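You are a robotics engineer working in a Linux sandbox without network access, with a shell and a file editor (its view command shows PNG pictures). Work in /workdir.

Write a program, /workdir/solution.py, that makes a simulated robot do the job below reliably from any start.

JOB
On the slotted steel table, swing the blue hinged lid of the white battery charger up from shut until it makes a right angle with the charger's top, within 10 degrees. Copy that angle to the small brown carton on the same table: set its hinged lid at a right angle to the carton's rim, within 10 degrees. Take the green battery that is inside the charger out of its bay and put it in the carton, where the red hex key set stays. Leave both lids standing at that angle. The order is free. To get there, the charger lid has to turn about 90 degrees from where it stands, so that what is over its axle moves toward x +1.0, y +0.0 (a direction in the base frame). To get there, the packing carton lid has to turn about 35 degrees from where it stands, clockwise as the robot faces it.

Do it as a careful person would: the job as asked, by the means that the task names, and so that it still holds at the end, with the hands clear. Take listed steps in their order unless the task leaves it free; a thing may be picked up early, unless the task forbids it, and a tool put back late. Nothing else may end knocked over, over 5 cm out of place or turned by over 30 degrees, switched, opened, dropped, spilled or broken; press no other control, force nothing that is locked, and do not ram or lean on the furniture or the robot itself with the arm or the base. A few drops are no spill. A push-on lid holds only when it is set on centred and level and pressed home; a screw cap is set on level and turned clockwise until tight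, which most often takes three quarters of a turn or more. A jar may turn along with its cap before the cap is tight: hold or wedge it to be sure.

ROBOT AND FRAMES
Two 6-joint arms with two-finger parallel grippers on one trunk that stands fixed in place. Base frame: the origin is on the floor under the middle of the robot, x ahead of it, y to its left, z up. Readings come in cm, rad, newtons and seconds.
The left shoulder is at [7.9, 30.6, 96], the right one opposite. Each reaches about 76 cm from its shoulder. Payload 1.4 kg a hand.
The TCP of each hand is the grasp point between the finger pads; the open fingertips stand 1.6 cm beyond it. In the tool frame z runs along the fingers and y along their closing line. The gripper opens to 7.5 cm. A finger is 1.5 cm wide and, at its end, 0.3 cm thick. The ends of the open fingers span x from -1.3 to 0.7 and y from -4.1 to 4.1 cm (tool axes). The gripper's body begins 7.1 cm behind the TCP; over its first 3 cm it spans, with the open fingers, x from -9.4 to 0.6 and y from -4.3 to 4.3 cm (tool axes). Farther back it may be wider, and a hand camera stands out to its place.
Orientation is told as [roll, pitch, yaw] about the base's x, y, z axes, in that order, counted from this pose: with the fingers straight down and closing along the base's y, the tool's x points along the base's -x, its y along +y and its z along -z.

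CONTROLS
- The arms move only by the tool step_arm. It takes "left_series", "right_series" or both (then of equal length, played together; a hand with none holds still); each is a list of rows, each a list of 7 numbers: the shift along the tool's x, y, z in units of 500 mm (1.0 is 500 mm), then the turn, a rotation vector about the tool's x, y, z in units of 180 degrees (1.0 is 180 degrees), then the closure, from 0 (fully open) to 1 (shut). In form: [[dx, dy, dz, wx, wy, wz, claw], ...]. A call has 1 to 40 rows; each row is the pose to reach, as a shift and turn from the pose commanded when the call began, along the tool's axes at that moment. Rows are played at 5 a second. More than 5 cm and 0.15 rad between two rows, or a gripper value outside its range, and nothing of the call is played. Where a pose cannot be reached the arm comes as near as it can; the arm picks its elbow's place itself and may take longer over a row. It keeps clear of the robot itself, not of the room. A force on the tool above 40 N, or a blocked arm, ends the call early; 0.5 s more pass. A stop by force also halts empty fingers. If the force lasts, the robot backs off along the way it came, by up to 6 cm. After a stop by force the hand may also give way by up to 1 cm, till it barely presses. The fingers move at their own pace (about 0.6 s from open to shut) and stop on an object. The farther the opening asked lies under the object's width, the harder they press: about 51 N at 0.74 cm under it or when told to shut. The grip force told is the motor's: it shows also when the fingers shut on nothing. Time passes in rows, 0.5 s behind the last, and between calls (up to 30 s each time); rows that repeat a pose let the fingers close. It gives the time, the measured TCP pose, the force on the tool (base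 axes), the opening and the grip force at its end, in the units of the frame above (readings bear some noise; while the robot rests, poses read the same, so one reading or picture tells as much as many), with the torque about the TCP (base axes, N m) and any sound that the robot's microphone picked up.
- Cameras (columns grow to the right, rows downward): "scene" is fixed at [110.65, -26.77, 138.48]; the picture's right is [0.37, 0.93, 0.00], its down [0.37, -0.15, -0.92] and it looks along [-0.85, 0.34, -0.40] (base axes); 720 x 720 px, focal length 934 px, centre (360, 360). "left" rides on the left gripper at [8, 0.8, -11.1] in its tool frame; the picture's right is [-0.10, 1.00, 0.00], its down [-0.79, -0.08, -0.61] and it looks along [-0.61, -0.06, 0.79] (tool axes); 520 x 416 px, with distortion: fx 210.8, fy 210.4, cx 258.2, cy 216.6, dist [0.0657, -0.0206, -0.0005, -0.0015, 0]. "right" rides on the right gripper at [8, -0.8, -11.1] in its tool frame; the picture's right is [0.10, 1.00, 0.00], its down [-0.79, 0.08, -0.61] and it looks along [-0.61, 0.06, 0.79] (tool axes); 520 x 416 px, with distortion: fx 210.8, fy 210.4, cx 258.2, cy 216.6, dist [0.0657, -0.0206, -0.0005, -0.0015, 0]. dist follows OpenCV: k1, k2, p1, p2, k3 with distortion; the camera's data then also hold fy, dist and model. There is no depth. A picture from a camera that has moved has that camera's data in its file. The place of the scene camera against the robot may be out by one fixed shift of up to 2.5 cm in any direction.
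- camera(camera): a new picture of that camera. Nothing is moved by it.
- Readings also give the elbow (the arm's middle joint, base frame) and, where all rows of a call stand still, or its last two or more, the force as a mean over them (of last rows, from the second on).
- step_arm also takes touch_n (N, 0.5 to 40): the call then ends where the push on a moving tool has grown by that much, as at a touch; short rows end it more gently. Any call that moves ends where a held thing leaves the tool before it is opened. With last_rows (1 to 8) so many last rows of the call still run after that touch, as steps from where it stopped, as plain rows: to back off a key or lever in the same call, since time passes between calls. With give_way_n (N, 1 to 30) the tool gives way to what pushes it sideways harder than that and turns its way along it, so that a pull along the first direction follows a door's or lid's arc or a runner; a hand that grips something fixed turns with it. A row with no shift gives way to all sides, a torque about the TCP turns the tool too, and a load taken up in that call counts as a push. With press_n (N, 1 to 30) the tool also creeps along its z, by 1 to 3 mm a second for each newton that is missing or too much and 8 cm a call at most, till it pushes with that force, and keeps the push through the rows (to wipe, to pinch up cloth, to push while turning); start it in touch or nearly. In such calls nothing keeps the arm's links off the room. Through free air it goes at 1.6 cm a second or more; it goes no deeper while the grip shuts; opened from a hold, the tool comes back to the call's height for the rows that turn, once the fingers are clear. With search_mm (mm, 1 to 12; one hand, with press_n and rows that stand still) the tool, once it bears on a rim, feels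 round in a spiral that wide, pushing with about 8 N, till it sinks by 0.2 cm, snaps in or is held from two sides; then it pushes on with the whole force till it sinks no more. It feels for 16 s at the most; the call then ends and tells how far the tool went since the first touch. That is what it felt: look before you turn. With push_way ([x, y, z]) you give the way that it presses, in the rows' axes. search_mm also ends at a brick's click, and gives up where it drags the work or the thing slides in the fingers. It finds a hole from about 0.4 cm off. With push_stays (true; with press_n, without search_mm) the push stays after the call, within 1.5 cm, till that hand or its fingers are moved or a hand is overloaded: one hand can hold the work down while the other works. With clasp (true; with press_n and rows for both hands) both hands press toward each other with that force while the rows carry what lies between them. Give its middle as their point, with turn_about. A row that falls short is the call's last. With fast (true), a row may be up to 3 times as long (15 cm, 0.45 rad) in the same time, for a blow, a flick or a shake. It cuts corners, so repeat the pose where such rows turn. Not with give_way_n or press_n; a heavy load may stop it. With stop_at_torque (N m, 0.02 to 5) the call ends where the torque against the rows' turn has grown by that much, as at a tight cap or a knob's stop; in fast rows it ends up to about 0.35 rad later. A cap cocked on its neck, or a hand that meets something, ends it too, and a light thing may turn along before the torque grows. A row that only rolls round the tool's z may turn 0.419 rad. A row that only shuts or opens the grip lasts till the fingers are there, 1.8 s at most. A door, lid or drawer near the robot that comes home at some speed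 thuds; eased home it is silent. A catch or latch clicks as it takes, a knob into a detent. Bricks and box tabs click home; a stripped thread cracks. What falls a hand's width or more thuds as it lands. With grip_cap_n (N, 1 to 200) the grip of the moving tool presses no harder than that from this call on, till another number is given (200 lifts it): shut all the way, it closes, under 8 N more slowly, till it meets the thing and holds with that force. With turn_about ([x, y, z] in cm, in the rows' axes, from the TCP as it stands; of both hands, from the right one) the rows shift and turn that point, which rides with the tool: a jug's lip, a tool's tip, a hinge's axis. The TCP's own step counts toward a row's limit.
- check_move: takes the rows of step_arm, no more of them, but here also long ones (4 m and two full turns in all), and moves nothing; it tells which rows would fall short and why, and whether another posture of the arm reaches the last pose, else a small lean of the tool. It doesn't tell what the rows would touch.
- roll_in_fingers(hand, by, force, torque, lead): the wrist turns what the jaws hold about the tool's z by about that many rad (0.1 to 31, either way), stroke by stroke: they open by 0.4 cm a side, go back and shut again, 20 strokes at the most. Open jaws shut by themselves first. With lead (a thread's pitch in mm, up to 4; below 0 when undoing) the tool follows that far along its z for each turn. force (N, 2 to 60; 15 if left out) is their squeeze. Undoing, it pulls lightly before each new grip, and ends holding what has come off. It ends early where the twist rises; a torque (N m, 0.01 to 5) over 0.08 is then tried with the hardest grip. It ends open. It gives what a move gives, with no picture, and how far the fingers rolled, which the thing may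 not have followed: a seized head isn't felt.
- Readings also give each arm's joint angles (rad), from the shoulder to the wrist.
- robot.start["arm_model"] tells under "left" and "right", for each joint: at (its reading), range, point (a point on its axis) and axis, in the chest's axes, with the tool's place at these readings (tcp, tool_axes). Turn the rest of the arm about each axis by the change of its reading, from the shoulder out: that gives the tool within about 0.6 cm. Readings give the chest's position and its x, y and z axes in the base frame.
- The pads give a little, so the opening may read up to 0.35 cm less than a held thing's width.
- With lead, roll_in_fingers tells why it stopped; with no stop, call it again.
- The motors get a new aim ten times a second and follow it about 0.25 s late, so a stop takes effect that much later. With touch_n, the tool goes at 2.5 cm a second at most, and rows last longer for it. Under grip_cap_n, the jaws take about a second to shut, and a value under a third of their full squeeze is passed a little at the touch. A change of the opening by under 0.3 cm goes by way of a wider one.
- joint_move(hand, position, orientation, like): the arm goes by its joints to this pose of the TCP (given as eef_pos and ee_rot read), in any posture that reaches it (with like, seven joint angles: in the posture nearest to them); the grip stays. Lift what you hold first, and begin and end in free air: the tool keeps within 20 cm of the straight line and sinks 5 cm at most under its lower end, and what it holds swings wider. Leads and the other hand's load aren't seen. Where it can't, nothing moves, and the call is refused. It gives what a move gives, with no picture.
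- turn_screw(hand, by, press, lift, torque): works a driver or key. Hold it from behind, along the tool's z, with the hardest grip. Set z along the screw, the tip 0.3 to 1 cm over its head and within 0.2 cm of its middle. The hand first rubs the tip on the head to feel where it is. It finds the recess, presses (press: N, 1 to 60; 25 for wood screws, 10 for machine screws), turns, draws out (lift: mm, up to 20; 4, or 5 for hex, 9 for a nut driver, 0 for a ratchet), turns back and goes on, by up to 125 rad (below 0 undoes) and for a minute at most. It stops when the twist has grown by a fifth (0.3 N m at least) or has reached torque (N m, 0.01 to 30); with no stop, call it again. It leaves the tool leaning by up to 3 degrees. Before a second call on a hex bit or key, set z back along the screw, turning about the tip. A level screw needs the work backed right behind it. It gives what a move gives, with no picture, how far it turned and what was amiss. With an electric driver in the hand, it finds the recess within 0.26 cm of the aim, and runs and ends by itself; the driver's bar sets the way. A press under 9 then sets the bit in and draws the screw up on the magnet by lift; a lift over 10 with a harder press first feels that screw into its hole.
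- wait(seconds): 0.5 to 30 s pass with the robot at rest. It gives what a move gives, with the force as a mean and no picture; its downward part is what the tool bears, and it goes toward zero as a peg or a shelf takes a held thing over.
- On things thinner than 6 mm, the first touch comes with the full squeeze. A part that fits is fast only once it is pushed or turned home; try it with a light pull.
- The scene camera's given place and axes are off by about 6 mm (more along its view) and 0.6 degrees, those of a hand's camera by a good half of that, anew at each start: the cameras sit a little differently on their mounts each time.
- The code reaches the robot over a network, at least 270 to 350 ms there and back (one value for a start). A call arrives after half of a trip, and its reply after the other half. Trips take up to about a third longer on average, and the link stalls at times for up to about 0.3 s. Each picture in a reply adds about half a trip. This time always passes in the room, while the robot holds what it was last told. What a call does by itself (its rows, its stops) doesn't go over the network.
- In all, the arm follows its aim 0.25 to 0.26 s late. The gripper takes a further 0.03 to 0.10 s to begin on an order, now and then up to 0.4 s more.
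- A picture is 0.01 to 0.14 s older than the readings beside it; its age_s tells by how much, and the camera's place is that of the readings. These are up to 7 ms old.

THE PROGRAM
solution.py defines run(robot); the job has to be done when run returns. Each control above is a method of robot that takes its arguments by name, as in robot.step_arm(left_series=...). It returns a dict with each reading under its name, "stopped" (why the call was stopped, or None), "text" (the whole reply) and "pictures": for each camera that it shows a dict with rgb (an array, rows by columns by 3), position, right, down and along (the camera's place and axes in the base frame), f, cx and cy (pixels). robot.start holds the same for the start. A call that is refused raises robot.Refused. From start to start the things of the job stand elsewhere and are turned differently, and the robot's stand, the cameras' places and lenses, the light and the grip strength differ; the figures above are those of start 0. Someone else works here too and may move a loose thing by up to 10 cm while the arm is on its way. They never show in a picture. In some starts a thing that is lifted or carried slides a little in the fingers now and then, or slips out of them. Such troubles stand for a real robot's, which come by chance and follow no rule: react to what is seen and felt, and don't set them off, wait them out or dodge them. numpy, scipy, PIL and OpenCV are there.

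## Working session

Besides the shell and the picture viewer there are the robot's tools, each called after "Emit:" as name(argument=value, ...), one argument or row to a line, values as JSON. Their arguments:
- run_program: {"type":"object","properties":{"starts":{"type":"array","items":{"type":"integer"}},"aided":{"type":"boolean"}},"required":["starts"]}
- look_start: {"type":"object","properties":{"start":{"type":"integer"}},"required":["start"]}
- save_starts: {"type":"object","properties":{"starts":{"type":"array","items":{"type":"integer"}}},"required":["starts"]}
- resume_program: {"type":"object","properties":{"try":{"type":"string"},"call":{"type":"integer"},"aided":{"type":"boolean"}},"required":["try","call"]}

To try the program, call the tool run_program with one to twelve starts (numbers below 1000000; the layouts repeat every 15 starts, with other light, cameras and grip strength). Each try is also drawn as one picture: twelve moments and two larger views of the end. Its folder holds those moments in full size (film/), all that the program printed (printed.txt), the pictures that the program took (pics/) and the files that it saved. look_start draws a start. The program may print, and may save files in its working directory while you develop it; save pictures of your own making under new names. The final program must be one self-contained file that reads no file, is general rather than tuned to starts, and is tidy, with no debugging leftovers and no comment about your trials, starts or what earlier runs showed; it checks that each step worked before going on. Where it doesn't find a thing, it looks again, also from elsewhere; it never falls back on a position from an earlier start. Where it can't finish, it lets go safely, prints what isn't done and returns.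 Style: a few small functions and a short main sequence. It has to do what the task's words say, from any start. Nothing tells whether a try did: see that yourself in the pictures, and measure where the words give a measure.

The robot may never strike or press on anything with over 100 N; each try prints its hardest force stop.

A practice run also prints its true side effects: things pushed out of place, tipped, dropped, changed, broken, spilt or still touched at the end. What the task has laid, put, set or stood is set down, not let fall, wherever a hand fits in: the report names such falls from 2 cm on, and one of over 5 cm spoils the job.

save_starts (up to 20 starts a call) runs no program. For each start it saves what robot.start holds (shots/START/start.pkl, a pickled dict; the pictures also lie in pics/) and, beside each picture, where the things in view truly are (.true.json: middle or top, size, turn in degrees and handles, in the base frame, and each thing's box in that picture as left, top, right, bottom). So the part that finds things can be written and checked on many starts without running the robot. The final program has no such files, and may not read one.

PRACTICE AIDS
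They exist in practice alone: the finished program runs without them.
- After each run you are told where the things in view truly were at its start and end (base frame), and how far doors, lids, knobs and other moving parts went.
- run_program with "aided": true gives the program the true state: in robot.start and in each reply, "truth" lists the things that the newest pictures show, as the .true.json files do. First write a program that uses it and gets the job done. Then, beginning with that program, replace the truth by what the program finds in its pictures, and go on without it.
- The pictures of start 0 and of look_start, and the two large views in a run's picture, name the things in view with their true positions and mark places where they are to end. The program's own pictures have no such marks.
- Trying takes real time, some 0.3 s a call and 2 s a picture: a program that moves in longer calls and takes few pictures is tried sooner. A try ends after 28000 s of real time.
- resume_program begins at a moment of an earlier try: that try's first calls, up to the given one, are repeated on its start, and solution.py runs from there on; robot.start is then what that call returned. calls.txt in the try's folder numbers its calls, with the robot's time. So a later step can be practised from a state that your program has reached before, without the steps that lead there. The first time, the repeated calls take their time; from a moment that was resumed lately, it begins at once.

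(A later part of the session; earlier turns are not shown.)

```bash
cd /workdir/dev; cat p_see.py
```

```text
# ---------------------------------------------------------------- pictures

class View:
    """A white-balanced picture with its camera and its colour masks."""

    def __init__(self, picture, camera=None, hidden=()):
        axes = spin(spin_of(np.column_stack([picture["right"], picture["down"], picture["along"]])))
        self.camera = camera or Pose(np.array(picture["position"], float), axes)
        f = picture["f"]
        self.lens = np.array([[f, 0, picture["cx"]], [0, picture.get("fy", f), picture["cy"]], [0, 0, 1]])
        self.dist = np.array(picture.get("dist", np.zeros(5)), float)
        rgb = picture["rgb"].astype(np.float32)
        some = rgb[::4, ::4].reshape(-1, 3)
        pale = some[(some.min(1) > 0.65 * some.max(1)) & (some.max(1) < 250) & (some.mean(1) > 100)]
        self.rgb = rgb / np.median(pale / pale[:, 1:2], 0) if len(pale) > 100 else rgb
        log = np.log(cv2.GaussianBlur(self.rgb, (0, 0), 0.7) + 3)
        red, blue = log[..., 0] - log[..., 1], log[..., 2] - log[..., 1]
        green = (red + 0.25 * blue < -0.11) & (red < 0.03) & (blue < -0.12) & (log[..., 1] > 3.5)
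        self.masks = {
            "blue": (blue - red > 0.17) & (blue - red < 0.85) & (blue > 0.05) & (red < -0.04),
            "brown": (red > 0.11) & (red < 0.48) & (blue < -0.13) & (blue > -0.7) & (-blue > 0.72 * red),
            "red": (red > 0.55) & (blue > -0.45),
            "green": cv2.morphologyEx(green.view(np.uint8), cv2.MORPH_CLOSE, np.ones((5, 5), np.uint8)) > 0,
            "dark": log[..., 1] < cv2.blur(log[..., 1], (9, 9)) - 0.15,
        }
        self.free = cv2.erode(1 - self.silhouette(hidden), np.ones((9, 9), np.uint8))

    def project(self, points):
        p = self.camera.local(points)
        depth = np.maximum(p[..., 2], 0.3)
        x, y = p[..., 0] / depth, p[..., 1] / depth
        r2 = np.minimum(x * x + y * y, 2.6)
        k1, k2, p1, p2, k3 = self.dist
        gain = 1 + r2 * (k1 + r2 * (k2 + r2 * k3))
        u = x * gain + 2 * p1 * x * y + p2 * (r2 + 2 * x * x)
        v = y * gain + 2 * p2 * x * y + p1 * (r2 + 2 * y * y)
        return np.stack([u, v], -1) * np.diag(self.lens)[:2] + self.lens[:2, 2] - 0.5

    def rays(self, pixels):
        plain = cv2.undistortPoints(np.reshape(pixels, (-1, 1, 2)) + 0.5, self.lens, self.dist).reshape(-1, 2)
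        rays = np.c_[plain, np.ones(len(plain))] @ self.camera.axes.T
        return rays / norm(rays, axis=1, keepdims=True)

    def at_height(self, pixels, z):
        origin, rays = self.camera.place, self.rays(pixels)
        return origin + rays * ((z - origin[2]) / np.minimum(rays[:, 2:], -0.02))

    def silhouette(self, bodies, shrink=1):
        """A mask of the convex bodies, each given by its corners."""
        canvas = np.zeros(self.rgb[::shrink, ::shrink].shape[:2], np.uint8)
        for corners in bodies:
            pixels = np.round(8 / shrink * np.clip(self.project(corners), -3000, 3000)).astype(np.int32)
            cv2.fillConvexPoly(canvas, cv2.convexHull(pixels), 1, shift=3)
        return canvas

    def cover(self, colour, bodies, hidden=(), share=0.45, shrink=1):
        """Pixels of the colour that the bodies cover, less a share of all that they cover."""
        covered = (self.silhouette(bodies, shrink) > self.silhouette(hidden, shrink)) & self.free[::shrink, ::shrink]
        return np.count_nonzero(covered & self.masks[colour][::shrink, ::shrink]) - share * np.count_nonzero(covered)

    def blobs(self, colour, least):
        """Pixels of each patch of a colour, the largest first."""
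        mask = cv2.morphologyEx(self.masks[colour] * self.free, cv2.MORPH_OPEN, np.ones((3, 3), np.uint8))
        _, labels, stats, _ = cv2.connectedComponentsWithStats(mask)
        order = 1 + np.argsort(-stats[1:, cv2.CC_STAT_AREA])
        return [np.argwhere(labels == k)[:, ::-1] for k in order[:8] if stats[k, cv2.CC_STAT_AREA] >= least]


def sample(image, pixels):
    return map_coordinates(image, [pixels[..., 1], pixels[..., 0]], output=float, order=1)


def slot_rays(view):
    """Rays to the middles of the table's slots."""
    grey = cv2.GaussianBlur(view.rgb[..., 1], (0, 0), 0.6)
    steel = cv2.morphologyEx(grey, cv2.MORPH_CLOSE, np.ones((19, 19), np.uint8))
    _, labels, stats, middles = cv2.connectedComponentsWithStats(((grey < 0.62 * steel) & (steel > 80)).view(np.uint8))
    inner = cv2.erode(view.free, np.ones((3, 3), np.uint8), borderValue=0)
    whole = np.bincount(labels[inner == 0], minlength=len(stats)) == 0
    rays, pixels = view.rays(middles), stats[:, cv2.CC_STAT_AREA]
    steep, height = np.maximum(-rays[:, 2], 0.01), view.camera.place[2] - TABLE_Z
    area = pixels * (height / view.lens[0, 0]) ** 2 * (rays @ view.camera.axes[:, 2] / steep) ** 3
    return rays[whole & (steep > 0.33) & (pixels >= 8) & (area > 0.15) & (area < 1.6)]


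def level(view):
    """Turns and raises the view's camera till the table's slots make a level, even grid, if they show well."""
    rays, (origin, axes) = slot_rays(view), view.camera
    if len(rays) < 25:
        return
    rays = rays[np.argsort(rays[:, 2])[:350]]
    to_grid = np.array([[0.5, 0.5], [0.5, -0.5]]) / SLOT_PITCH[:, None]

    def grid(fix):
        turned = rays @ spin(fix[:3]).T
        return turned[:, :2] * ((origin[2] + fix[3] - TABLE_Z) / np.maximum(-turned[:, 2:], 0.05)) @ to_grid

    def neighbours(fix, count):
        return cKDTree(grid(fix)).query(grid(fix), count + 1)[1][:, 1:]

    def misfit(fix, pairs):
        spots = grid(fix)
        steps = spots[pairs] - spots[:, None]
        return (steps - np.round(steps)).ravel()

    leans, pairs = np.radians([-10, -5, 0, 5, 10]), neighbours(np.zeros(4), 4)
    tries = np.array(list(itertools.product(leans, leans, [0], (-3, -1.5, 0, 1.5, 3))))
    fix = max(tries, key=lambda fix: np.cos(2 * np.pi * misfit(fix, pairs)).sum())
    for count, scale in ((4, 0.1), (8, 0.05), (20, 0.04)):
        pairs = neighbours(fix, count)
        fix = least_squares(misfit, fix, args=(pairs,), loss="cauchy", f_scale=scale, x_scale=[1, 1, 1, 20]).x
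    if np.mean(np.abs(misfit(fix, pairs)) < 0.1) > 0.65 and norm(fix[:3]) < 0.28 and abs(fix[3]) < 5:
        view.camera = Pose(origin + fix[3] * UP, spin(fix[:3]) @ axes)


def outline(view, thing):
    """Points on the visible borders of the thing's colours, with their outward normals in the picture."""
    origin, ends = view.camera.place, thing.corners()[:, thing.EDGES].reshape(-1, 2, 3)
    counts = np.clip(norm(np.diff(view.project(ends), axis=1)[:, 0], axis=1) // 5, 1, 60).astype(int)
    edge = np.repeat(np.arange(len(ends)), counts)
    run = ends[edge, 1] - ends[edge, 0]
    points = ends[edge, 0] + run * np.concatenate([(np.arange(n) + 0.7) / (n + 0.4) for n in counts])[:, None]
    pixels, far = view.project(points), norm(points - origin, axis=1)
    normals = (view.project(points + 0.001 * run) - pixels)[:, ::-1] * [1, -1]
    normals /= norm(normals, axis=1, keepdims=True) + 1e-12

    def colour_at(offset):
        return thing.cast(origin, view.rays(pixels + offset * normals))[0]

    plus, minus = colour_at(0.4), colour_at(-0.4)
    flip = np.isin(plus, list(view.masks))
    normals[flip] *= -1
    colours = np.where(flip, plus, minus)
    keep = (flip != np.isin(minus, list(view.masks))) & (colour_at(-2.5) == colours) & (colour_at(2.5) != colours)
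    keep &= (sample(view.free, pixels) > 0.9) & (view.camera.local(points)[:, 2] > 2)
    keep &= thing.cast(origin, (points - origin) / far[:, None])[1] > far - 0.05
    return points[keep], normals[keep], colours[keep], thing.on_lid[edge[keep] // 12]


def borders(view, pixels, normals, colours, reach):
    """How far out along each normal the colour ends in the picture; nan where it does not."""
    steps = np.arange(-reach - 4, reach + 4.1, 0.5)
    line = pixels[:, None] + steps[:, None] * normals[:, None]
    rgb = np.stack([sample(view.rgb[..., c], line) for c in range(3)], -1)
    free, match = sample(view.free, line), np.zeros(line.shape[:2])
    for colour in set(colours):
        match[colours == colour] = sample(view.masks[colour].view(np.uint8), line[colours == colour])
    k = np.arange(8, len(steps) - 8)
    contrast = norm(rgb[:, k + 1] - rgb[:, k - 1], axis=2)
    inside = np.max([match[:, k - j] for j in (2, 4, 6)], axis=0)
    outside = np.mean([match[:, k + j] for j in (4, 6, 8)], axis=0)
    score = np.sqrt(contrast) * inside * (1 - outside) * np.minimum(free[:, k + 4], free[:, k - 4])
    score *= (contrast >= np.roll(contrast, 1, 1)) & (contrast > np.roll(contrast, -1, 1))
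    rows, best = np.arange(len(score)), 1 + np.argmax((score / (1 + (steps[k] / reach) ** 2))[:, 1:-1], axis=1)
    before, peak, after = (contrast[rows, best + j] for j in (-1, 0, 1))
    offsets = steps[k][best] + 0.25 * (after - before) / np.maximum(2 * peak - before - after, 1e-6)
    return np.where(score[rows, best] > 0.8, offsets, np.nan)


def snap(view, thing, firm=False):
    """Lays the thing's outline on the picture, turning it but little if firm. Gives the thing and how well it fits."""
    stiffness, total = np.array([1, 1, 15, 400, 400, 200 if firm else 15, 0.1]) ** 2, np.zeros(7)
    for reach in (12, 8, 5, 3, 3, 2):
        points, normals, colours, on_lid = outline(view, thing)
        pixels, arm = view.project(points), points - thing.pose.place
        offsets = borders(view, pixels, normals, colours, reach)
        motions = [*np.eye(3), *(np.cross(axis, arm) for axis in np.eye(3)),
                   np.radians(np.cross(thing.pose.axes[:, 1], arm)) * on_lid[:, None]]
        slopes = np.stack([((view.project(points + 1e-4 * m) - pixels) * normals).sum(1) * 1e4 for m in motions], 1)
        a, b, step = slopes[np.isfinite(offsets)], offsets[np.isfinite(offsets)], np.zeros(7)
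        for _ in range(5):
            trusted = a.T / (1 + ((b - a @ step) / (0.35 * reach)) ** 2)
            step = np.linalg.solve(trusted @ a + np.diag(stiffness), trusted @ b - stiffness * total)
        thing, total = thing.shifted(step), total + step
    hits = np.sum(np.abs(b - a @ step) < 1.2)
    return thing, (hits > max(25, 0.5 * len(points))) * (hits - 0.3 * len(points)) * (1.15 if firm else 1)


def climb(score, start, steps, sizes=(1, 1, 0.5, 0.5, 0.25, 0.25, 0.12)):
    """The numbers with the best score, by a pattern search from the start in ever shorter steps."""
    best, top = np.array(start, float), score(start)
    for size, move in itertools.product(sizes, np.vstack([np.diag(steps), -np.diag(steps)])):
        while move.any() and (value := score(best + size * move)) > top:
            best, top = best + size * move, value
    return best


def in_workspace(place):
    return 28 < place[0] < 82 and abs(place[1]) < 50


def find(view, shape, guess=None):
    """The thing of this shape, near the guess or else anywhere on the table; None if it does not show."""
    def resting(numbers):
        x, y, yaw, angle = numbers
        return Thing(shape, Pose((x, y, TABLE_Z) - turn("z", yaw) @ shape["foot"], turn("z", yaw)), angle)

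    def cover(numbers):
        return view.cover(shape["colour"], resting(numbers).coloured(), shrink=3)

    if guess:
        seeds = [(*guess.pose.at(shape["foot"])[:2], bearing(guess.pose.axes[:, 0]), guess.angle)]
    else:
        spots = [view.at_height(blob.mean(0), TABLE_Z + 6)[0, :2] for blob in view.blobs(shape["colour"], 400)]
        choices = itertools.product(filter(in_workspace, spots), shape["yaws"], shape["angles"])
        seeds = [climb(cover, (*spot, yaw, angle), (3, 3, 0, 0), (1, 0.5)) for spot, yaw, angle in choices]
        seeds = sorted(seeds, key=cover)[-4:]
    fits = [snap(view, resting(climb(cover, seed, (1.5, 1.5, 6, 10)))) for seed in seeds]
    fits += [snap(view, resting(seed), bool(guess)) for seed in seeds[-1:]]
    thing, merit = max(fits, key=lambda fit: fit[1], default=(None, 0))
    return thing if merit else None


def find_keys(view, carton):
    """The band across the carton that the red hex key set takes up, in the carton's frame; None if it does not show."""
    pixels = np.vstack([np.zeros((1, 2)), *view.blobs("red", 20)])
    points = view.at_height(pixels, TABLE_Z + 2.2)
    along = carton.pose.local(points[over(carton, points)])[:, 1]
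    return ("red", (-14, 0), np.percentile(along, (8, 92)) + (-0.5, 0.5), (-6, -2.9)) if len(along) > 60 else None


def greenness(view, battery, floor, share=0.45):
    """Above zero where that share of the battery's label, as far as it stands over the floor, shows green."""
    label = np.maximum(battery.pose.at(battery.shape["label"]), (-np.inf, -np.inf, floor))
    return view.cover("green", [label], [battery.pose.at(cap) for cap in battery.shape["caps"]], share)


def green_spots(view, floor):
    spots = (view.at_height(blob.mean(0), floor + 1.8)[0] for blob in view.blobs("green", 25))
    return list(filter(in_workspace, spots))


def battery_in_bay(view, charger):
    batteries = [Thing(STANDING, Pose(charger.pose.at(bay), charger.pose.axes)) for bay in BAYS]
    return next((battery for battery in batteries if greenness(view, battery, battery.pose.place[2]) > 3), None)


def loose_battery(view, spot, floor):
    """The battery, standing or lying on this floor, that best fits the green near the spot; None if none fits."""
    def resting(shape, numbers):
        return Thing(shape, Pose(np.r_[numbers[:2], floor + shape["height"]], turn("z", numbers[2])))

    def cover(battery):
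        return greenness(view, battery, floor)

    fits = [resting(shape, climb(lambda numbers: cover(resting(shape, numbers)), (*spot[:2], yaw), (0.4, 0.4, step)))
            for shape, yaw, step in ((STANDING, 0, 0), (LYING, 0, 20), (LYING, 60, 20), (LYING, 120, 20))]
    best = max(fits, key=cover)
    return best if cover(best) > 8 else None
```

```bash
cd /workdir/dev; cat p_hand.py
```

```text
# ---------------------------------------------------------------- arms and hands

def hand_parts(opening):
    """Corners of the convex parts of a hand in its tool frame; the first three show in its own camera."""
    finger = np.vstack([block((1.6,), (0.6, -1.2), (0, 0.3)), block((-5.5,), (1.0, -6.3), (0, 2.3))])
    finger = finger[:, [1, 2, 0]] + [0, opening / 2, 0]
    wide = opening / 2 + 2.3
    return [finger, finger * [1, -1, 1], block((0.9, -9.4), (-5, 5), (-6.5, -10.1)),
            block((-5, -9.4), (-wide, wide), (-4.6, -7)), block((-1.3, -13), (-3, 3), (-11, -21)),
            block((7.5, 11), (-2.7, 2.7), (-10.3, -13.8)), block((-1.3, 8), (-1, 1), (-11.4, -12.6))]


def camera_mount(picture, tool, opening):
    """The hand camera's pose in the tool frame, shifted till the fingers' edges lie where the picture has them."""
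    view = View(picture)
    edges = [((0.6, 0.13, 2.0), (0.77, 0.64, -1.46), 5), ((0.77, 0.64, -1.46), (1.07, 2.21, -6.06), 16),
             ((-3.8, 0, -3.0), (-0.99, 0, 1.11), 12), ((-0.99, 0, 1.11), (0.26, 0, 1.66), 3)]
    starts, ends = np.vstack([np.linspace(a, b, 2 * n + 1)[1::2, None] + [np.zeros(3), 1e-3 * np.subtract(b, a)]
                              for a, b, n in edges]).transpose(1, 0, 2) + [0, opening / 2, 0]
    points, ahead = (tool.at(np.vstack([a, b * [1, -1, 1]])) for a, b in ((starts, ends), (ends, starts)))
    normals = (view.project(ahead) - view.project(points))[:, ::-1] * [1, -1]
    normals /= norm(normals, axis=1, keepdims=True)
    grey, shift = np.log(view.rgb[..., 1] + 10), np.zeros(3)
    for step, count, width in ((0.15, 8, 3), (0.05, 4, 1.5), (0.02, 3, 1)):
        shifts = shift + step * block(*[range(-count, count + 1)] * 3)
        pixels = view.project(points - shifts[:, None])
        contrast = sample(grey, pixels + width * normals) - sample(grey, pixels - width * normals)
        shift = shifts[np.tanh(contrast / 0.3).sum(1).argmax()]
    return Pose(tool.local(view.camera.place + shift), tool.axes.T @ view.camera.axes)


class Arm:
    """Kinematics of the six joints that move."""

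    JOINTS = [0, 1, 3, 4, 5, 6]

    def __init__(self, start, side):
        model, chest = start["arm_model"][side], np.array(start["chest position"])
        self.zero, limits, self.axes, pivots = (np.array(model[key])[self.JOINTS]
                                                for key in ("at", "range", "axis", "point"))
        self.low, self.high = limits[:, 0] + [0.05, 0.05, 0.4, 0.05, 0.3, 0.05], limits[:, 1] - 0.05
        self.pivots, self.tool = pivots + chest, Pose(model["tcp"] + chest, spin(spin_of(np.transpose(model["tool_axes"]))))

    def forward(self, joints):
        """The tool's pose and how it changes with each joint."""
        link, axes, pivots = Pose(np.zeros(3), np.eye(3)), [], []
        for axis, pivot, angle in zip(self.axes, self.pivots, joints - self.zero):
            axes.append(link.axes @ axis)
            pivots.append(link.at(pivot))
            turned = link.axes @ spin(axis * angle)
            link = Pose(pivots[-1] - turned @ pivot, turned)
        tool = Pose(link.at(self.tool.place), link.axes @ self.tool.axes)
        return tool, np.c_[np.cross(axes, tool.place - pivots), axes].T

    def solve(self, pose, joints):
        """Joint angles for the pose, or None."""
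        for _ in range(15):
            tool, slopes = self.forward(joints)
            if tool.distance(pose) < 0.005:
                return joints
            step = np.linalg.solve(slopes, tool.step_to(pose))
            joints = np.clip(joints + step / max(1, 2 * np.abs(step).max()), self.low, self.high)
        return None


class Hand:
    """One hand. Its poses are the real ones: the motors' readings with the sag that its camera last showed."""

    WRIST = np.array([-4.3, 0, -24])
    FRICTION = np.radians([[-0.15, -0.85, -0.5, -0.55, -0.25, -0.25], [0.15, 0.45, 0.5, 0.55, 0.25, 0.25]])

    def __init__(self, robot, side):
        self.robot, self.side, self.arm = robot, side, Arm(robot.start, side)
        self.lean, self.lift, self.load = np.eye(3), 0.0, None
        self.claw, self.rising = 0.0, np.zeros(6, int)
        self.note(robot.start)
        self.aim, self.lead = self.read, self.FRICTION.copy()
        self.mount = camera_mount(robot.start["pictures"][side], self.read, self.opening)

    def note(self, reply):
        self.joints = np.array(reply[self.side + "_joint angles"])[Arm.JOINTS]
        self.read, self.opening = self.arm.forward(self.joints)[0], reply[self.side + "_opening"]

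    def sagged(self, pose, lean, lift):
        return Pose(pose.at(self.WRIST) + lift * UP - lean @ pose.axes @ self.WRIST, lean @ pose.axes)

    @property
    def pose(self):
        return self.sagged(self.read, self.lean, self.lift)

    def solve(self, pose, joints=None):
        return self.arm.solve(self.sagged(pose, self.lean.T, -self.lift), self.joints if joints is None else joints)

    def carried(self):
        """Corners of what the hand holds, in its tool frame."""
        return list(self.load.corners()) if self.load else []

    def cloud(self, opening):
        return np.vstack([filled(part) for part in hand_parts(opening) + self.carried()])

    def look(self):
        """A levelled view from the hand; the levelling tells the hand's sag."""
        picture, pose = self.robot.camera(camera=self.side)["pictures"][self.side], self.pose
        hidden = [pose.at(part) for part in hand_parts(self.opening)[:3] + self.carried()]
        view = View(picture, Pose(pose.at(self.mount.place), pose.axes @ self.mount.axes), hidden)
        level(view)
        self.lean = spin(spin_of(view.camera.axes @ (self.read.axes @ self.mount.axes).T))
        self.lift += view.camera.place[2] - self.pose.at(self.mount.place)[2]
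        view.camera = Pose(self.pose.at(self.mount.place), view.camera.axes)
        return view

    def play(self, aims, **options):
        aims = list(between([self.aim, *aims], 4))
        for first in range(0, len(aims), 40):
            batch = aims[first:first + 40]
            rows = [np.r_[self.aim.local(aim.place) / 50, spin_of(self.aim.axes.T @ aim.axes) / np.pi, self.claw].tolist()
                    for aim in batch]
            reply = self.robot.step_arm(**{self.side + "_series": rows}, **options)
            self.note(reply)
            self.aim = batch[-1]
            if reply["stopped"] or "out of reach" in reply["text"] or self.read.distance(self.aim) > 6:
                self.aim, self.lead = self.read, self.FRICTION.copy()
                raise Trouble(f"the {self.side} hand stopped short ({reply['stopped'] or 'out of reach'})")

    def move(self, poses, pace, free=True):
        """Goes through the poses, leading each joint by its friction, which it learns in free air."""
        joints, aims = self.joints, []
        for pose in between([self.pose, *poses], pace):
            before, joints = joints, self.solve(pose, joints)
            if joints is None:
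                raise Trouble(f"the {self.side} hand cannot reach there")
            self.rising = np.where(np.abs(joints - before) > 0.001, joints > before, self.rising)
            aims.append(self.arm.forward(joints + self.lead[self.rising, range(6)])[0])
        self.play(aims + aims[-1:])
        if free:
            self.lead[self.rising, range(6)] += np.clip(joints - self.joints, -0.008, 0.008)
            self.lead = np.clip(self.lead, self.FRICTION - 0.025, self.FRICTION + 0.025)

    def settle(self, pose, pace=1.0):
        """Goes to the pose through free air and makes up for what it falls short."""
        for _ in range(3):
            self.move([pose], pace)
            if norm(self.pose.place - pose.place) < 0.15:
                return

    def grip(self, opening, force=200):
        self.claw = float(np.clip(1 - opening / 7.5, 0, 1))
        self.play([self.aim] * 7, grip_cap_n=force)
```

```bash
cd /workdir/dev; cat p_job.py; cat p_dbg.py
```

```text
# ---------------------------------------------------------------- the cell

class Cell:
    """The two hands and what is known of the things on the table."""

    def __init__(self, robot):
        self.robot, self.hands = robot, [Hand(robot, side) for side in ("right", "left")]
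        self.things, self.keys, self.let_go, self.other_greens, self.chosen = {}, None, None, [], []

    def overview(self):
        view = View(self.robot.camera(camera="scene")["pictures"]["scene"])
        level(view)
        return view

    def sight(self, name, view):
        """The thing as the view shows it, or None."""
        if name == "battery":
            thing = self.find_battery(view)
        else:
            thing = name in self.things and find(view, SHAPES[name], self.things[name]) or find(view, SHAPES[name])
        if thing:
            self.things[name] = thing
        if thing and name == "carton":
            self.keys = find_keys(view, thing) or self.keys
            if self.keys:
                self.things["keys"] = Thing({"body": [self.keys], "lid": []}, thing.pose)
        if not self.let_go and all(name in self.things for name in SHAPES) and not any(hand.load for hand in self.hands):
            self.other_greens += [spot for spot in green_spots(view, TABLE_Z)
                                  if min(self.things[name].gap([spot]) for name in SHAPES) > 3]
        return thing

    def find_battery(self, view):
        """The battery in a bay, in the carton where it was let go, or as the nearest green that was not there before."""
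        charger = self.things["charger"] = find(view, SHAPES["charger"], self.things["charger"]) or self.things["charger"]
        battery = battery_in_bay(view, charger)
        if battery or not self.let_go:
            return battery
        if over(self.things["carton"], self.let_go.pose.place) and greenness(view, self.let_go, TABLE_Z, 0.15) > 5:
            return self.let_go
        top = charger.pose.at(BAYS[0])[2]
        found = [loose_battery(view, spot, floor) for floor in (TABLE_Z + 0.1, top) for spot in green_spots(view, floor)
                 if over(charger, spot) == (floor == top) and all(norm(spot - other) > 5 for other in self.other_greens)]
        return min(filter(None, found), key=lambda thing: norm(thing.pose.place - self.let_go.pose.place), default=None)

    def survey(self):
        """Sees where the charger and the carton stand now, if need be through the hands' cameras."""
        view = self.overview()
        for name in SHAPES:
            seen = self.sight(name, view) or name in self.things
            if not seen and not any(self.sight(name, hand.look()) for hand in self.hands):
                raise Trouble(f"the {name} is not to be seen")
        return view

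    def room(self, hand, points, target=None):
        """How far points of the hand would be from the table, the trunk, the other hand and all things but its target."""
        other = self.hands[hand is self.hands[0]].pose.at((-3, 0, -8))
        return min(points[:, 2].min() - TABLE_Z, points[:, 0].min() - 7, norm(points - other, axis=1).min() - 11,
                   *(thing.gap(points) for name, thing in self.things.items() if name != target))

    def cheapest(self, hand, ways, cloud, target=None):
        """Of (cost, poses, label), the one that costs least once nearness to things and joint limits is added."""
        best = (np.inf, None)
        for cost, poses, label in sorted(ways, key=lambda way: way[0]):
            joints = hand.joints
            for pose in poses:
                joints = hand.solve(pose, joints) if cost < best[0] else None
                if joints is None:
                    break
                slack = np.minimum(joints - hand.arm.low, hand.arm.high - joints).min()
                cost += 6 * max(0, 2.5 - self.room(hand, pose.at(cloud), target)) ** 3 + 60 * max(0, 0.4 - slack) ** 2
            else:
                best = (cost, label) if cost < best[0] else best
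        return best

    def choose(self, hands, options, poses_of, opening, target=None):
        """The hand and the option that suit best; earlier options and untried ones are preferred."""
        def best_of(hand):
            ways = [(4 * k / len(options) + 8 * self.chosen.count((hand, option)), poses_of(option), (hand, option))
                    for k, option in enumerate(options)]
            return self.cheapest(hand, ways, hand.cloud(opening), target)

        _, choice = min(map(best_of, hands), key=lambda best: best[0])
        if choice is None:
            raise Trouble("no hand reaches there")
        self.chosen.append(choice)
        return choice

    def travel(self, hand, goal):
        """Takes the shortest way that keeps clear, if need be by drawing up, back or aside at its ends."""
        def detours(pose):
            axes = turn("z", bearing(hand.arm.pivots[0] - pose.place))
            shifts = [(0, 0, 0), (0, 0, 4), (0, 0, 8), (5, 0, 4), (5, 0, 9), (10, 0, 6), (10, 0, 13), (17, 0, 15),
                      (3, 7, 2), (3, -7, 2)]
            return [pose.back(6)] + [pose.moved(axes @ shift) for shift in shifts]

        ways = [[hand.pose, a, b, goal] for a in detours(hand.pose) for b in detours(goal)]
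        ways = [(sum(map(Pose.distance, way, way[1:])), between(way, 2.5), way[1:]) for way in ways]
        _, way = self.cheapest(hand, ways, hand.cloud(hand.opening))
        if way is None:
            raise Trouble(f"the {hand.side} hand has no way there")
        hand.move(way, 2.5)

    def approach(self, hand, name, pose_of):
        """Brings the hand near a pose that is tied to a thing, and gives the thing as seen from there."""
        for _ in range(3):
            self.travel(hand, pose_of(self.things[name]))
            thing = self.sight(name, hand.look())
            if not thing:
                self.survey()
            elif hand.pose.distance(pose_of(thing)) < 2:
                return thing
        raise Trouble(f"the {hand.side} hand does not find the {name}")

    def park(self, hand):
        rest = Pose(np.array([32, 1.2 * hand.arm.pivots[0, 1], 103]), attitude(0, 25))
        if hand.pose.distance(rest) > 4:
            self.travel(hand, rest)
            hand.grip(7.5)

    def release(self, hand, opening):
        """Opens the fingers and notes where the battery left them."""
        if hand.load:
            pose = Pose(hand.pose.at(hand.load.pose.place), hand.pose.axes @ hand.load.pose.axes)
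            self.let_go, hand.load = Thing(hand.load.shape, pose), None
        hand.grip(opening)


# ---------------------------------------------------------------- the lids

# Where the pads take a lid (in the lid's frame), the hand's yaw and tilt with the lid upright,
# the share of the lid's turn that the hand follows, the openings to come with and to hold with,
# and how far behind the hold the hand stands to look.
Hold = namedtuple("Hold", "spot yaw tilt follow wide narrow off")
HOLDS = {
    "charger": [Hold((-7.45, 0, 0.15), 0, tilt, (62 - tilt) / 90, 6.0, 0.0, off) for off in (10, 7) for tilt in (46, 50)],
    "carton": [Hold((-7.5, 9.3 * end, 0), -90 * end + yaw, tilt, 0.6, 7.5, 1.0, off)
               for yaw in (0, -15, 15, -28, 28, -40, 40) for tilt in (73, 68, 79) for off in (10, 5) for end in (1, -1)],
}


def hold_pose(hold, thing, angle):
    axes = thing.pose.axes @ turn("y", hold.follow * (angle - 90)) @ attitude(hold.yaw, hold.tilt)
    return Pose(thing.pose.at(turn("y", angle) @ hold.spot) - axes @ (-0.35, 0, 1.0), axes)


def lookout(hold, thing):
    """A pose behind the hold from which the hand sees the whole thing."""
    place = hold_pose(hold, thing, 90).place + thing.pose.axes @ turn("z", hold.yaw) @ (-hold.off, 0, 2.5)
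    return Pose(place, thing.pose.axes @ attitude(hold.yaw, 47))


def swing_lid(cell, name, hand, hold):
    """Takes the lid lightly between the fingers, so that it can turn in them, and leads it upright."""
    thing = cell.approach(hand, name, lambda thing: hold_pose(hold, thing, thing.angle).back(5))
    hand.settle(hold_pose(hold, thing, thing.angle))
    hand.grip(hold.narrow, 2)
    beyond = 0.04 * (90 - thing.angle) + 1.5 * np.sign(90 - thing.angle)
    angles = np.linspace(thing.angle, 90 + beyond, 8)
    hand.move([hold_pose(hold, thing, angle) for angle in angles], 0.6, free=False)
    hand.grip(hold.wide)
    hand.move([hand.pose.back(5)], 1.5)
    cell.things[name] = Thing(thing.shape, thing.pose, 90)


def stand_lid(cell, name):
    """Swings the lid till it is seen to stand upright."""
    cell.survey()
    thing = cell.things[name]
    hand, hold = cell.choose(cell.hands, HOLDS[name], lambda hold: [lookout(hold, thing)] + [
        hold_pose(hold, thing, angle).back(by) for angle in (thing.angle, 90) for by in (5, 0)], 7.5, name)
    hand.grip(hold.wide)
    for _ in range(3):
        thing = cell.approach(hand, name, lambda thing: lookout(hold, thing))
        if abs(thing.angle - 90) < 4.5:
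            return
        swing_lid(cell, name, hand, hold)
    raise Trouble(f"the {name}'s lid does not stay upright")


def check_lid(cell, name):
    """Looks at the lid with the hands out of the way, and sets it again if it has left the upright."""
    for hand in cell.hands:
        cell.park(hand)
    thing = cell.sight(name, cell.overview())
    if not thing or abs(thing.angle - 90) > 6.5:
        stand_lid(cell, name)


# ---------------------------------------------------------------- the battery

def seek_battery(cell, hand):
    """Looks for the battery from where the hand is, from above the table and from several sides."""
    def post(option):
        yaw, distance, height, tilt = option
        return Pose(np.r_[spot[:2], height] - turn("z", ahead + yaw) @ (distance, 0, 0), attitude(ahead + yaw, tilt))

    battery = cell.sight("battery", hand.look()) or cell.sight("battery", cell.survey())
    spot = (cell.let_go or cell.things["charger"]).pose.place
    ahead = bearing(spot - hand.arm.pivots[0])
    for distance in (2, 10, 20):
        if not battery:
            options = list(itertools.product((0, -35, 35), (distance, distance + 4), (102, 98, 106), (20, 35, 50)))
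            cell.travel(hand, post(cell.choose([hand], options, lambda option: [post(option)], 7.5)[1]))
            battery = cell.sight("battery", hand.look())
    if not battery:
        raise Trouble("the battery is not to be seen")
    return battery


def pick_battery(cell, battery):
    """Takes the battery between the pads and lifts it straight out; gives the hand that has it."""
    def grasp(option, battery):
        yaw, tilt, place = option
        frame = battery.pose.axes @ turn("z", yaw)
        return Pose(battery.pose.place + frame @ place, frame @ attitude(0, tilt))

    shape = battery.shape
    opening = 4.6 if shape is STANDING else 7.0
    hand, option = cell.choose(cell.hands, shape["grasps"], lambda option: [
        grasp(option, battery).back(by) for by in (7, 3, 0)], opening, "battery")
    hand.grip(opening)
    battery = cell.approach(hand, "battery", lambda battery: grasp(option, battery).back(5))
    if battery.shape is not shape:
        raise Trouble("the battery does not rest as it seemed to")
    hand.settle(grasp(option, battery))
    hand.grip(0, 30)
    if hand.opening < 2:
        raise Trouble("the fingers missed the battery")
    del cell.things["battery"]
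    hand.load = Thing(shape, Pose(hand.pose.local(battery.pose.place), hand.pose.axes.T @ battery.pose.axes))
    lifted = hand.pose.moved(3.4 * UP)
    hand.move([lifted], 0.7, free=False)
    hand.move([lifted.back(4)], 1.5)
    return hand


def put_battery(cell, hand, name, spots):
    """Sets the battery down on the best of the spots, which are given in the frame of a thing."""
    def resting(option, thing):
        dip, yaw, spot = option
        axes = attitude(ahead + yaw, tilt - dip)
        middle, lowest = axes @ hand.load.pose.place, (hand.carried()[0] @ axes[2]).min()
        return Pose(thing.pose.at(spot) - np.r_[middle[:2], lowest], axes)

    cell.survey()
    thing, tilt = cell.things[name], np.degrees(np.arccos(min(1, -hand.load.pose.axes[2, 2])))
    ahead = bearing(thing.pose.at(spots[0]) - hand.arm.pivots[0])
    options = list(itertools.product((0, 7, 13), (0, -15, 15, -30, 30, -45), spots))
    _, option = cell.choose([hand], options, lambda option: [
        resting(option, thing).moved(by * UP) for by in (2.5, 5, 8)], 4.6)
    goal = resting(option, cell.approach(hand, name, lambda thing: resting(option, thing).moved(8 * UP)))
    hand.move([goal.moved(0.8 * UP)], 1.0)
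    hand.move([goal.moved(-0.15 * UP)], 0.3, free=False)
    cell.release(hand, hand.opening + 1.8)
    hand.move([hand.pose.moved(9 * UP)], 1.2)


def stow_battery(cell):
    """Brings the battery into the carton, from its bay, from the hand or from where it fell."""
    hand = min(cell.hands, key=lambda hand: (not hand.load, norm(hand.pose.place - cell.things["charger"].pose.place)))
    if not hand.load:
        battery = seek_battery(cell, hand)
        if over(cell.things["carton"], battery.pose.place):
            return
        hand = pick_battery(cell, battery)
    put_battery(cell, hand, "carton", list(itertools.product((-7, -9, -5, -10.5, -3.5), range(-8, 9, 2), [-5.8])))
    if not over(cell.things["carton"], seek_battery(cell, hand).pose.place):
        raise Trouble("the battery is not in the carton")


def clear_hands(cell):
    """Stands a battery that is still held on the table beside the charger, and parks the hands."""
    for hand in cell.hands:
        if hand.load:
            inward = -np.sign(cell.things["charger"].pose.place[1])
            put_battery(cell, hand, "charger", [(x, inward * y, -6.7) for x in (-4, 0, -8) for y in (11, 14, 17)])
        cell.park(hand)


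# ---------------------------------------------------------------- the job

def recover(cell):
    """Opens the hands that hold no battery and draws them back."""
    for hand in cell.hands:
        with suppress(Trouble):
            if hand.load:
                hand.grip(0, 30)
            if hand.claw > 0.1 and not (hand.load and hand.opening > 2):
                cell.release(hand, min(7.5, hand.opening + 2))
                hand.move([hand.pose.back(4)], 1.0)
                hand.grip(7.5)
            elif not hand.load:
                cell.park(hand)


def attempt(cell, step, *arguments, tries=4):
    """Does a step, again after each trouble; tells whether it worked."""
    for _ in range(tries):
        try:
            step(cell, *arguments)
            return True
        except (Trouble, cell.robot.Refused) as trouble:
            print(f"{step.__name__}: {trouble}")
            recover(cell)
    return False


def run(robot):
    cell = Cell(robot)
    opened = attempt(cell, stand_lid, "charger")
    stowed = opened and attempt(cell, stow_battery, tries=7)
    attempt(cell, clear_hands)
    attempt(cell, stand_lid, "carton")
    done = {f"standing the {name}'s lid upright": attempt(cell, check_lid, name, tries=2) for name in SHAPES}
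    done["putting the battery in the carton"] = stowed
    done["clearing the hands"] = attempt(cell, clear_hands)
    for part in done:
        print("Done:" if done[part] else "Not done:", part)


# ================================================================ development only
import pickle, time, traceback
np.set_printoptions(precision=2, suppress=True, linewidth=170)
LOG, LAST = [], {}
_print = print
def print(*a):
    with open('trace.txt', 'a') as f: _print(*a, file=f)
    if not str(a[0]).startswith(('#', '   ')): _print(*a)
def true_thing(T, name):
    t = {x['name']: x for x in (T['things'] if isinstance(T, dict) else T)}
    lid, body = {'charger': ('charger lid', 'battery charger'), 'carton': ('packing carton lid', 'packing carton')}[name]
    if lid not in t: return None
    yaw = t[body]['yaw'] + 90 if body in t else bearing(t[lid]['axis']) - 90
    return Thing(SHAPES[name], Pose(np.array(t[lid]['pivot']), turn('z', yaw)), t[lid]['now'])
class Spy:
    def __init__(s, robot): s.r, s.start, s.Refused = robot, robot.start, robot.Refused
    def camera(s, **k):
        r = s.r.camera(**k); LAST.update(cam=k['camera'], reply=r, n=LAST.get('n', 0) + 1); return r
    def step_arm(s, **k):
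        r = s.r.step_arm(**k); LAST.update(t=r['t'], n=LAST.get('n', 0) + 1, step=r)
        if r['stopped'] or 'reach' in r['text']: print('   !!', r['stopped'], [l for l in r['text'].split('\n') if 'reach' in l])
        for l in r['text'].split('\n'):
            if 'sound' in l or 'heard' in l: print('   ..', l)
        return r
    def __getattr__(s, k): return getattr(s.r, k)
def wrap(cls, name, after):
    f = getattr(cls, name)
    def g(self, *a, **k):
        out = f(self, *a, **k); after(self, out, *a, **k); return out
    setattr(cls, name, g)
def keep(view, **more):
    view.n = LAST['n']
    LOG.append(dict(n=LAST['n'], cam=LAST['cam'], pic=LAST['reply']['pictures'][LAST['cam']], truth=LAST['reply'].get('truth'), camera=tuple(view.camera), free=view.free, fits=[], **more))
def after_look(h, view):
    keep(view, pose=tuple(h.pose), opening=h.opening)
    print(f"#{LAST['n']} t={LAST.get('t')} look {h.side} at", h.pose.place, 'lean', np.degrees(spin_of(h.lean)), 'sag', h.pose.place - h.read.place)
def after_sight(c, thing, name, view):
    if name == 'battery':
        T = [(x['centre'], x.get('yaw'), x.get('tilt')) for x in LOG[-1]['truth'] or [] if x['name'] == 'rechargeable battery']
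        ch = c.things['charger']; LOG[-1]['fits'].append(('charger', tuple(ch.pose), ch.angle))
        if thing: LOG[-1]['battery'] = thing.pose.at(thing.shape['label'])
        print(f"#{view.n}   {LOG[-1]['cam']} battery", *((thing.pose.place, 'standing' if thing.shape is STANDING else f'lying {bearing(thing.pose.axes[:, 0]):.0f}', 'charger', ch.pose.place, f'{ch.angle:.1f}') if thing else ['NOT SEEN']), '| true', T); return
    T = LOG[-1]['truth'] and true_thing(LOG[-1]['truth'], name)
    if not thing: print(f"#{view.n}   {LOG[-1]['cam']} {name} NOT SEEN"); return
    merit = snap(view, thing)[1]
    LOG[-1]['fits'].append((name, tuple(thing.pose), thing.angle))
    s = f"#{view.n}   {LOG[-1]['cam']} {name} {thing.pose.place} yaw {bearing(thing.pose.axes[:, 0]):.1f} angle {thing.angle:.1f} merit {merit:.0f}"
    if T: s += f"  | true {T.pose.place} yaw {bearing(T.pose.axes[:, 0]):.1f} angle {T.angle}"
    if name == 'carton' and c.keys: s += f' keys {c.keys[2]}'
    print(s)
def after_move(h, out, poses, pace, free=True):
    r = LAST['step']
    print(f"#{LAST['n']} t={LAST['t']} move {h.side} pace {pace} to", poses[-1].place, 'err', h.pose.place - poses[-1].place, 'F', r[h.side + '_ft_force'], 'open', h.opening)
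wrap(Hand, 'look', after_look); wrap(Cell, 'overview', lambda c, v: keep(v)); wrap(Cell, 'sight', after_sight); wrap(Hand, 'move', after_move)
wrap(Hand, 'grip', lambda h, out, *a: print(f"#{LAST['n']} grip {h.side}", a, '->', h.opening, LAST['step'][h.side + '_gripper_force']))
wrap(Cell, 'choose', lambda c, out, *a, **k: print('   chose', out[0].side, tuple(out[1])))
_run = run
def run(robot):
    try: _run(Spy(robot))
    except Exception: print(traceback.format_exc())
    finally: pickle.dump(LOG, open('log.pkl', 'wb'))
```

```bash
cd /workdir/dev; cat tr.sh; ls ../runs; ./tr.sh 011 105 all | cut -c1-190 | grep -n -B3 -A2 '!!' | head -80; cat sim.py; cat t1.py; cat tv.py; cat show.py
```

```text
#!/bin/sh
# trace of a run (number, start) without the plain moves
f=$(ls -d /workdir/runs/$(printf %03d $1)_start$2)/trace.txt
if [ "$3" = all ]; then cat $f; else grep -v "pace 2.5\|pace 1.5" $f; fi | tr -s ' ' | sed 's/\[ /[/g;s/ \]/]/g' | cut -c1-170
002_start0
003_start5
004_start14
006_start14
007_start14
008_start5
009_start1
009_start11
009_start12
010_start0
010_start2
010_start3
010_start6
011_start105
011_start107
011_start111
011_start116
013_start0
"""offline planner check: perfect arms, true things"""
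from tv import *
import traceback
camera_mount=lambda *a: Pose(np.array([8,0,-11.1]),np.eye(3))
class Fake:
    Refused=KeyError
    def __init__(s,st):
        s.start=st; s.r=dict(st); s.arm={k:Arm(st,k) for k in('left','right')}; s.worst={}
    def step_arm(s,**k):
        side='left' if 'left_series' in k else 'right'; rows=np.array(k[side+'_series']); h=s.cell.hands[side=='left']; a=s.arm[side]
        r=s.r; r[side+'_opening']=max(7.5*(1-rows[-1,6]),2.5 if k.get('grip_cap_n',0)==30 or h.load and k.get("grip_cap_n")!=200 else 3.5 if rows[-1,6]==1 else 0); r['text']=''
        return r
def fmove(self,poses,pace,free=True):
    q=self.joints; f=self.robot; cloud=self.cloud(self.opening); w=9
    for p in between([self.pose,*poses],pace):
        q=self.solve(p,q)
        if q is None: raise Trouble('cannot reach')
        if pace==2.5: w=min(w,f.cell.room(self,p.at(cloud))); f.minx=min(f.minx,p.at(cloud)[:,0].min())
    if pace==2.5: f.out.append(f'{self.side[0]}{w:.1f}')
    qq=np.zeros(7); qq[Arm.JOINTS]=q; f.r[self.side+'_joint angles']=qq; self.note(f.r); self.aim=self.read
Hand.move=fmove
class V:
    def cover(s,*a): return 0
Hand.look=lambda s:V(); Cell.overview=lambda s:V()
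def sight(s,name,view):
    if name=='battery':
        ch=s.things['charger']; s.things[name]=Thing(STANDING,Pose(ch.pose.at(BAYS[0]) if s.let_go is None else s.let_go.pose.place,ch.pose.axes)); return s.things[name]
    s.things.setdefault(name,s.robot.true[name])
    if name=='carton': s.things['keys']=Thing({'body':[('red',(-14,0),(1,6),(-6,-2.9))],'lid':[]},s.things[name].pose)
    return s.things[name]
Cell.sight=sight
_i=Cell.__init__
def init(s,r): r.cell=s; _i(s,r)
Cell.__init__=init
_c=Cell.choose
def choose(s,hands,options,poses_of,*a):
    h,o=_c(s,hands,options,poses_of,*a); m=min(s.room(h,p.at(h.cloud(a[0])),*a[1:]) for p in poses_of(o))
    s.robot.out.append(f"<{h.side[0]} {(o.spot[1],o.yaw,o.tilt,o.off) if isinstance(o,Hold) else o} {m:.1f}>"); return h,o
Cell.choose=choose
if __name__=='__main__':
  rng=np.random.default_rng(int(sys.argv[2])); D=float(sys.argv[1])
  for s in (map(int,sys.argv[3:]) if sys.argv[3:] else range(15)):
    st,T=shot(s); f=Fake(st); f.out=[]; f.minx=99; f.true={n:true_thing(T,n) for n in SHAPES}
    a=rng.uniform(0,6.28); d=D*np.array([np.cos(a),np.sin(a)]); f.true['carton']=f.true['carton'].shifted(np.r_[d,0,0,0,0,0]); t0=time.time()
    run.__globals__['print']=lambda *a: f.out.append(' '.join(a)) if a[0]!='Done:' else 0
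    try: run(f)
    except Trouble as e: f.out.append('TROUBLE '+str(e))
    del run.__globals__['print']; print(s,d if D else '',*f.out,f'minx {f.minx:.0f}',f'{time.time()-t0:.0f}s')
from tv import *
class Fake:
    def __init__(s,st): s.start=st
    def camera(s,camera): return s.start
for s in range(35):
    st,T=shot(s); t0=time.time(); c=Cell(Fake(st)); t1=time.time()
    v=c.overview(); out=[]
    for n in SHAPES:
        th=c.sight(n,v); tr=true_thing(T,n)
        out+=[n,th.pose.place-tr.pose.place,round((bearing(th.pose.axes[:,0])-bearing(tr.pose.axes[:,0])+180)%360-180,1),round(th.angle-tr.angle,1),'%d/%d'%snap(v,th)[1:]] if th else [n,None]
    print(s,*out,round(t1-t0,1),round(time.time()-t1,1),c.hands[0].mount.place)
import pickle,json,glob,sys,time
exec(open('/workdir/dev/clean.py').read())
from mont import mont
np.set_printoptions(precision=2,suppress=True,linewidth=170)
src=open('/workdir/dev/p_dbg.py').read(); exec(src[src.index('def true_thing'):src.index('class Spy')])
def draw(v,things,s=2,pad=15,crop=False):
    im=np.clip(v.rgb,0,255).astype(np.uint8)[:,:,::-1]
    im=cv2.resize(im,None,fx=s,fy=s,interpolation=cv2.INTER_CUBIC); allp=[]
    for th in things:
        pts,n,c,_=outline(v,th)
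        if not len(pts): continue
        px=v.project(pts); o=borders(v,px,n,c,3); allp.append(px)
        for p,nn,oo in zip(px,n,o):
            cv2.circle(im,tuple(np.round((p+.5)*s-.5).astype(int)),2,(0,0,255) if not abs(oo)<1.2 else (0,255,0),-1)
    if crop and allp:
        a=np.vstack(allp); lo=np.maximum(a.min(0)-pad,0)*s; hi=(a.max(0)+pad)*s
        im=im[int(lo[1]):int(hi[1]),int(lo[0]):int(hi[0])]
    return im
def fitto(im,w,h):
    k=min(w/im.shape[1],h/im.shape[0]); return cv2.resize(im,None,fx=k,fy=k,interpolation=cv2.INTER_AREA)
def shot(s):
    return pickle.load(open(f'/workdir/shots/{s}/start.pkl','rb')),json.load(open(f'/workdir/shots/{s}/pics/000_scene.true.json'))['things']
def runlog(k): k,s=str(k).split(':'); return pickle.load(open(f'/workdir/runs/{int(k):03d}_start{s}/log.pkl','rb'))
def lview(e):
    v=View(e['pic'],Pose(*e['camera'])); v.free=e['free']; return v
def lfits(e): return [Thing(SHAPES[n],Pose(*p),a) for n,p,a in e['fits']]
from tv import *
L=runlog(sys.argv[1]); want=[int(a) for a in sys.argv[2:]]; ims=[]
for e in L:
    if (e['n'] in want) if want else e['cam']!='scene':
        v=lview(e); im=draw(v,lfits(e))
        if 'battery' in e: cv2.polylines(im,[cv2.convexHull(np.round(v.project(e['battery'])*2+.5).astype(np.int32))],True,(255,0,255),2)
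        im=fitto(im,*((780,624) if want and len(want)<=4 else (470,376))); cv2.putText(im,f"#{e['n']}",(4,18),0,.6,(0,255,255),2); ims.append(im)
mont(ims,2 if want and len(want)<=4 else 4,'/tmp/m.png')ls: cannot access '/workdir/runs/009_start105': No such file or directory
cat: /trace.txt: No such file or directory
```

```bash
cd /workdir/dev; ./tr.sh 11 105 all | grep -n -B3 -A2 '!!' | head -80; for r in ../runs/01[01]*; do echo $r; grep -h '!!' $r/trace.txt | cut -c1-250; done
```

```text
39-#28 right carton [44.83 19.26 91.14] yaw 119.6 angle 124.9 merit 148 | true [45.1 19.3 91.1] yaw 120.0 angle 125.0 keys [-0.28 3.02]
40-#29 t=80.2 move right pace 1.0 to [40.72 8.72 90.11] err [-0.16 0.03 0.37] F [0.4, -0.8, 2.8] open 2.5
41-#30 t=82.3 move right pace 0.3 to [40.72 8.72 89.16] err [0.24 0.53 0.84] F [-0.3, 0.1, 4.2] open 2.5
42: !! None ["right hand out of reach, approached as far as the arm can: row 1 (row 1: the arm can't take that pose from this posture; short by 0.0 cm and 0.052 rad)"]
43-stow_battery: the right hand stopped short (out of reach)
44-#32 grip right (6.27,) -> 6.32 0.1
--
70-#50 t=135.8 move right pace 1.0 to [32.78 16.65 97.54] err [-0.55 -0.39 -0.59] F [0.7, 3.1, -1.2] open 7.48
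71-#51 t=137.2 move right pace 1.0 to [32.78 16.65 97.54] err [-0.22 -0.35 -1.12] F [-0.9, -1.0, 2.1] open 7.48
72-#52 grip right (1.0, 2) -> 1.56 3.1
73: !! stopped in row 6 (right hand): the held thing left the tool; the commanded pose is now the measured one []
74-stand_lid: the right hand stopped short (stopped in row 6 (right hand): the held thing left the tool; the commanded pose is now the measured one)
75-#54 grip right (3.35,) -> 3.33 0.0
--
89-#64 t=172.7 move right pace 1.0 to [32.93 15.75 98.37] err [0.09 0.15 0.28] F [-0.4, 0.5, -2.0] open 7.52
90-#65 t=174.0 move right pace 1.0 to [32.93 15.75 98.37] err [0.01 0.08 0.32] F [1.1, 4.8, -0.2] open 7.52
91-#66 grip right (1.0, 2) -> 1.24 1.4
92: !! stopped in row 4 (right hand): the held thing left the tool; the commanded pose is now the measured one []
93-stand_lid: the right hand stopped short (stopped in row 4 (right hand): the held thing left the tool; the commanded pose is now the measured one)
94-#68 grip right (2.86,) -> 2.87 0.2
../runs/010_start0
../runs/010_start2
../runs/010_start3
../runs/010_start6
../runs/011_start105
   !! None ["right hand out of reach, approached as far as the arm can: row 1 (row 1: the arm can't take that pose from this posture; short by 0.0 cm and 0.052 rad)"]
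   !! stopped in row 6 (right hand): the held thing left the tool; the commanded pose is now the measured one []
   !! stopped in row 4 (right hand): the held thing left the tool; the commanded pose is now the measured one []
../runs/011_start107
   !! stopped in row 5 (left hand): the held thing left the tool; the commanded pose is now the measured one []
../runs/011_start111
   !! stopped in row 14 (left hand): the held thing left the tool; the commanded pose is now the measured one []
../runs/011_start116
   !! stopped in row 7 (left hand): the held thing left the tool; the commanded pose is now the measured one []
   !! stopped in row 9 (left hand): the held thing left the tool; the commanded pose is now the measured one []
```

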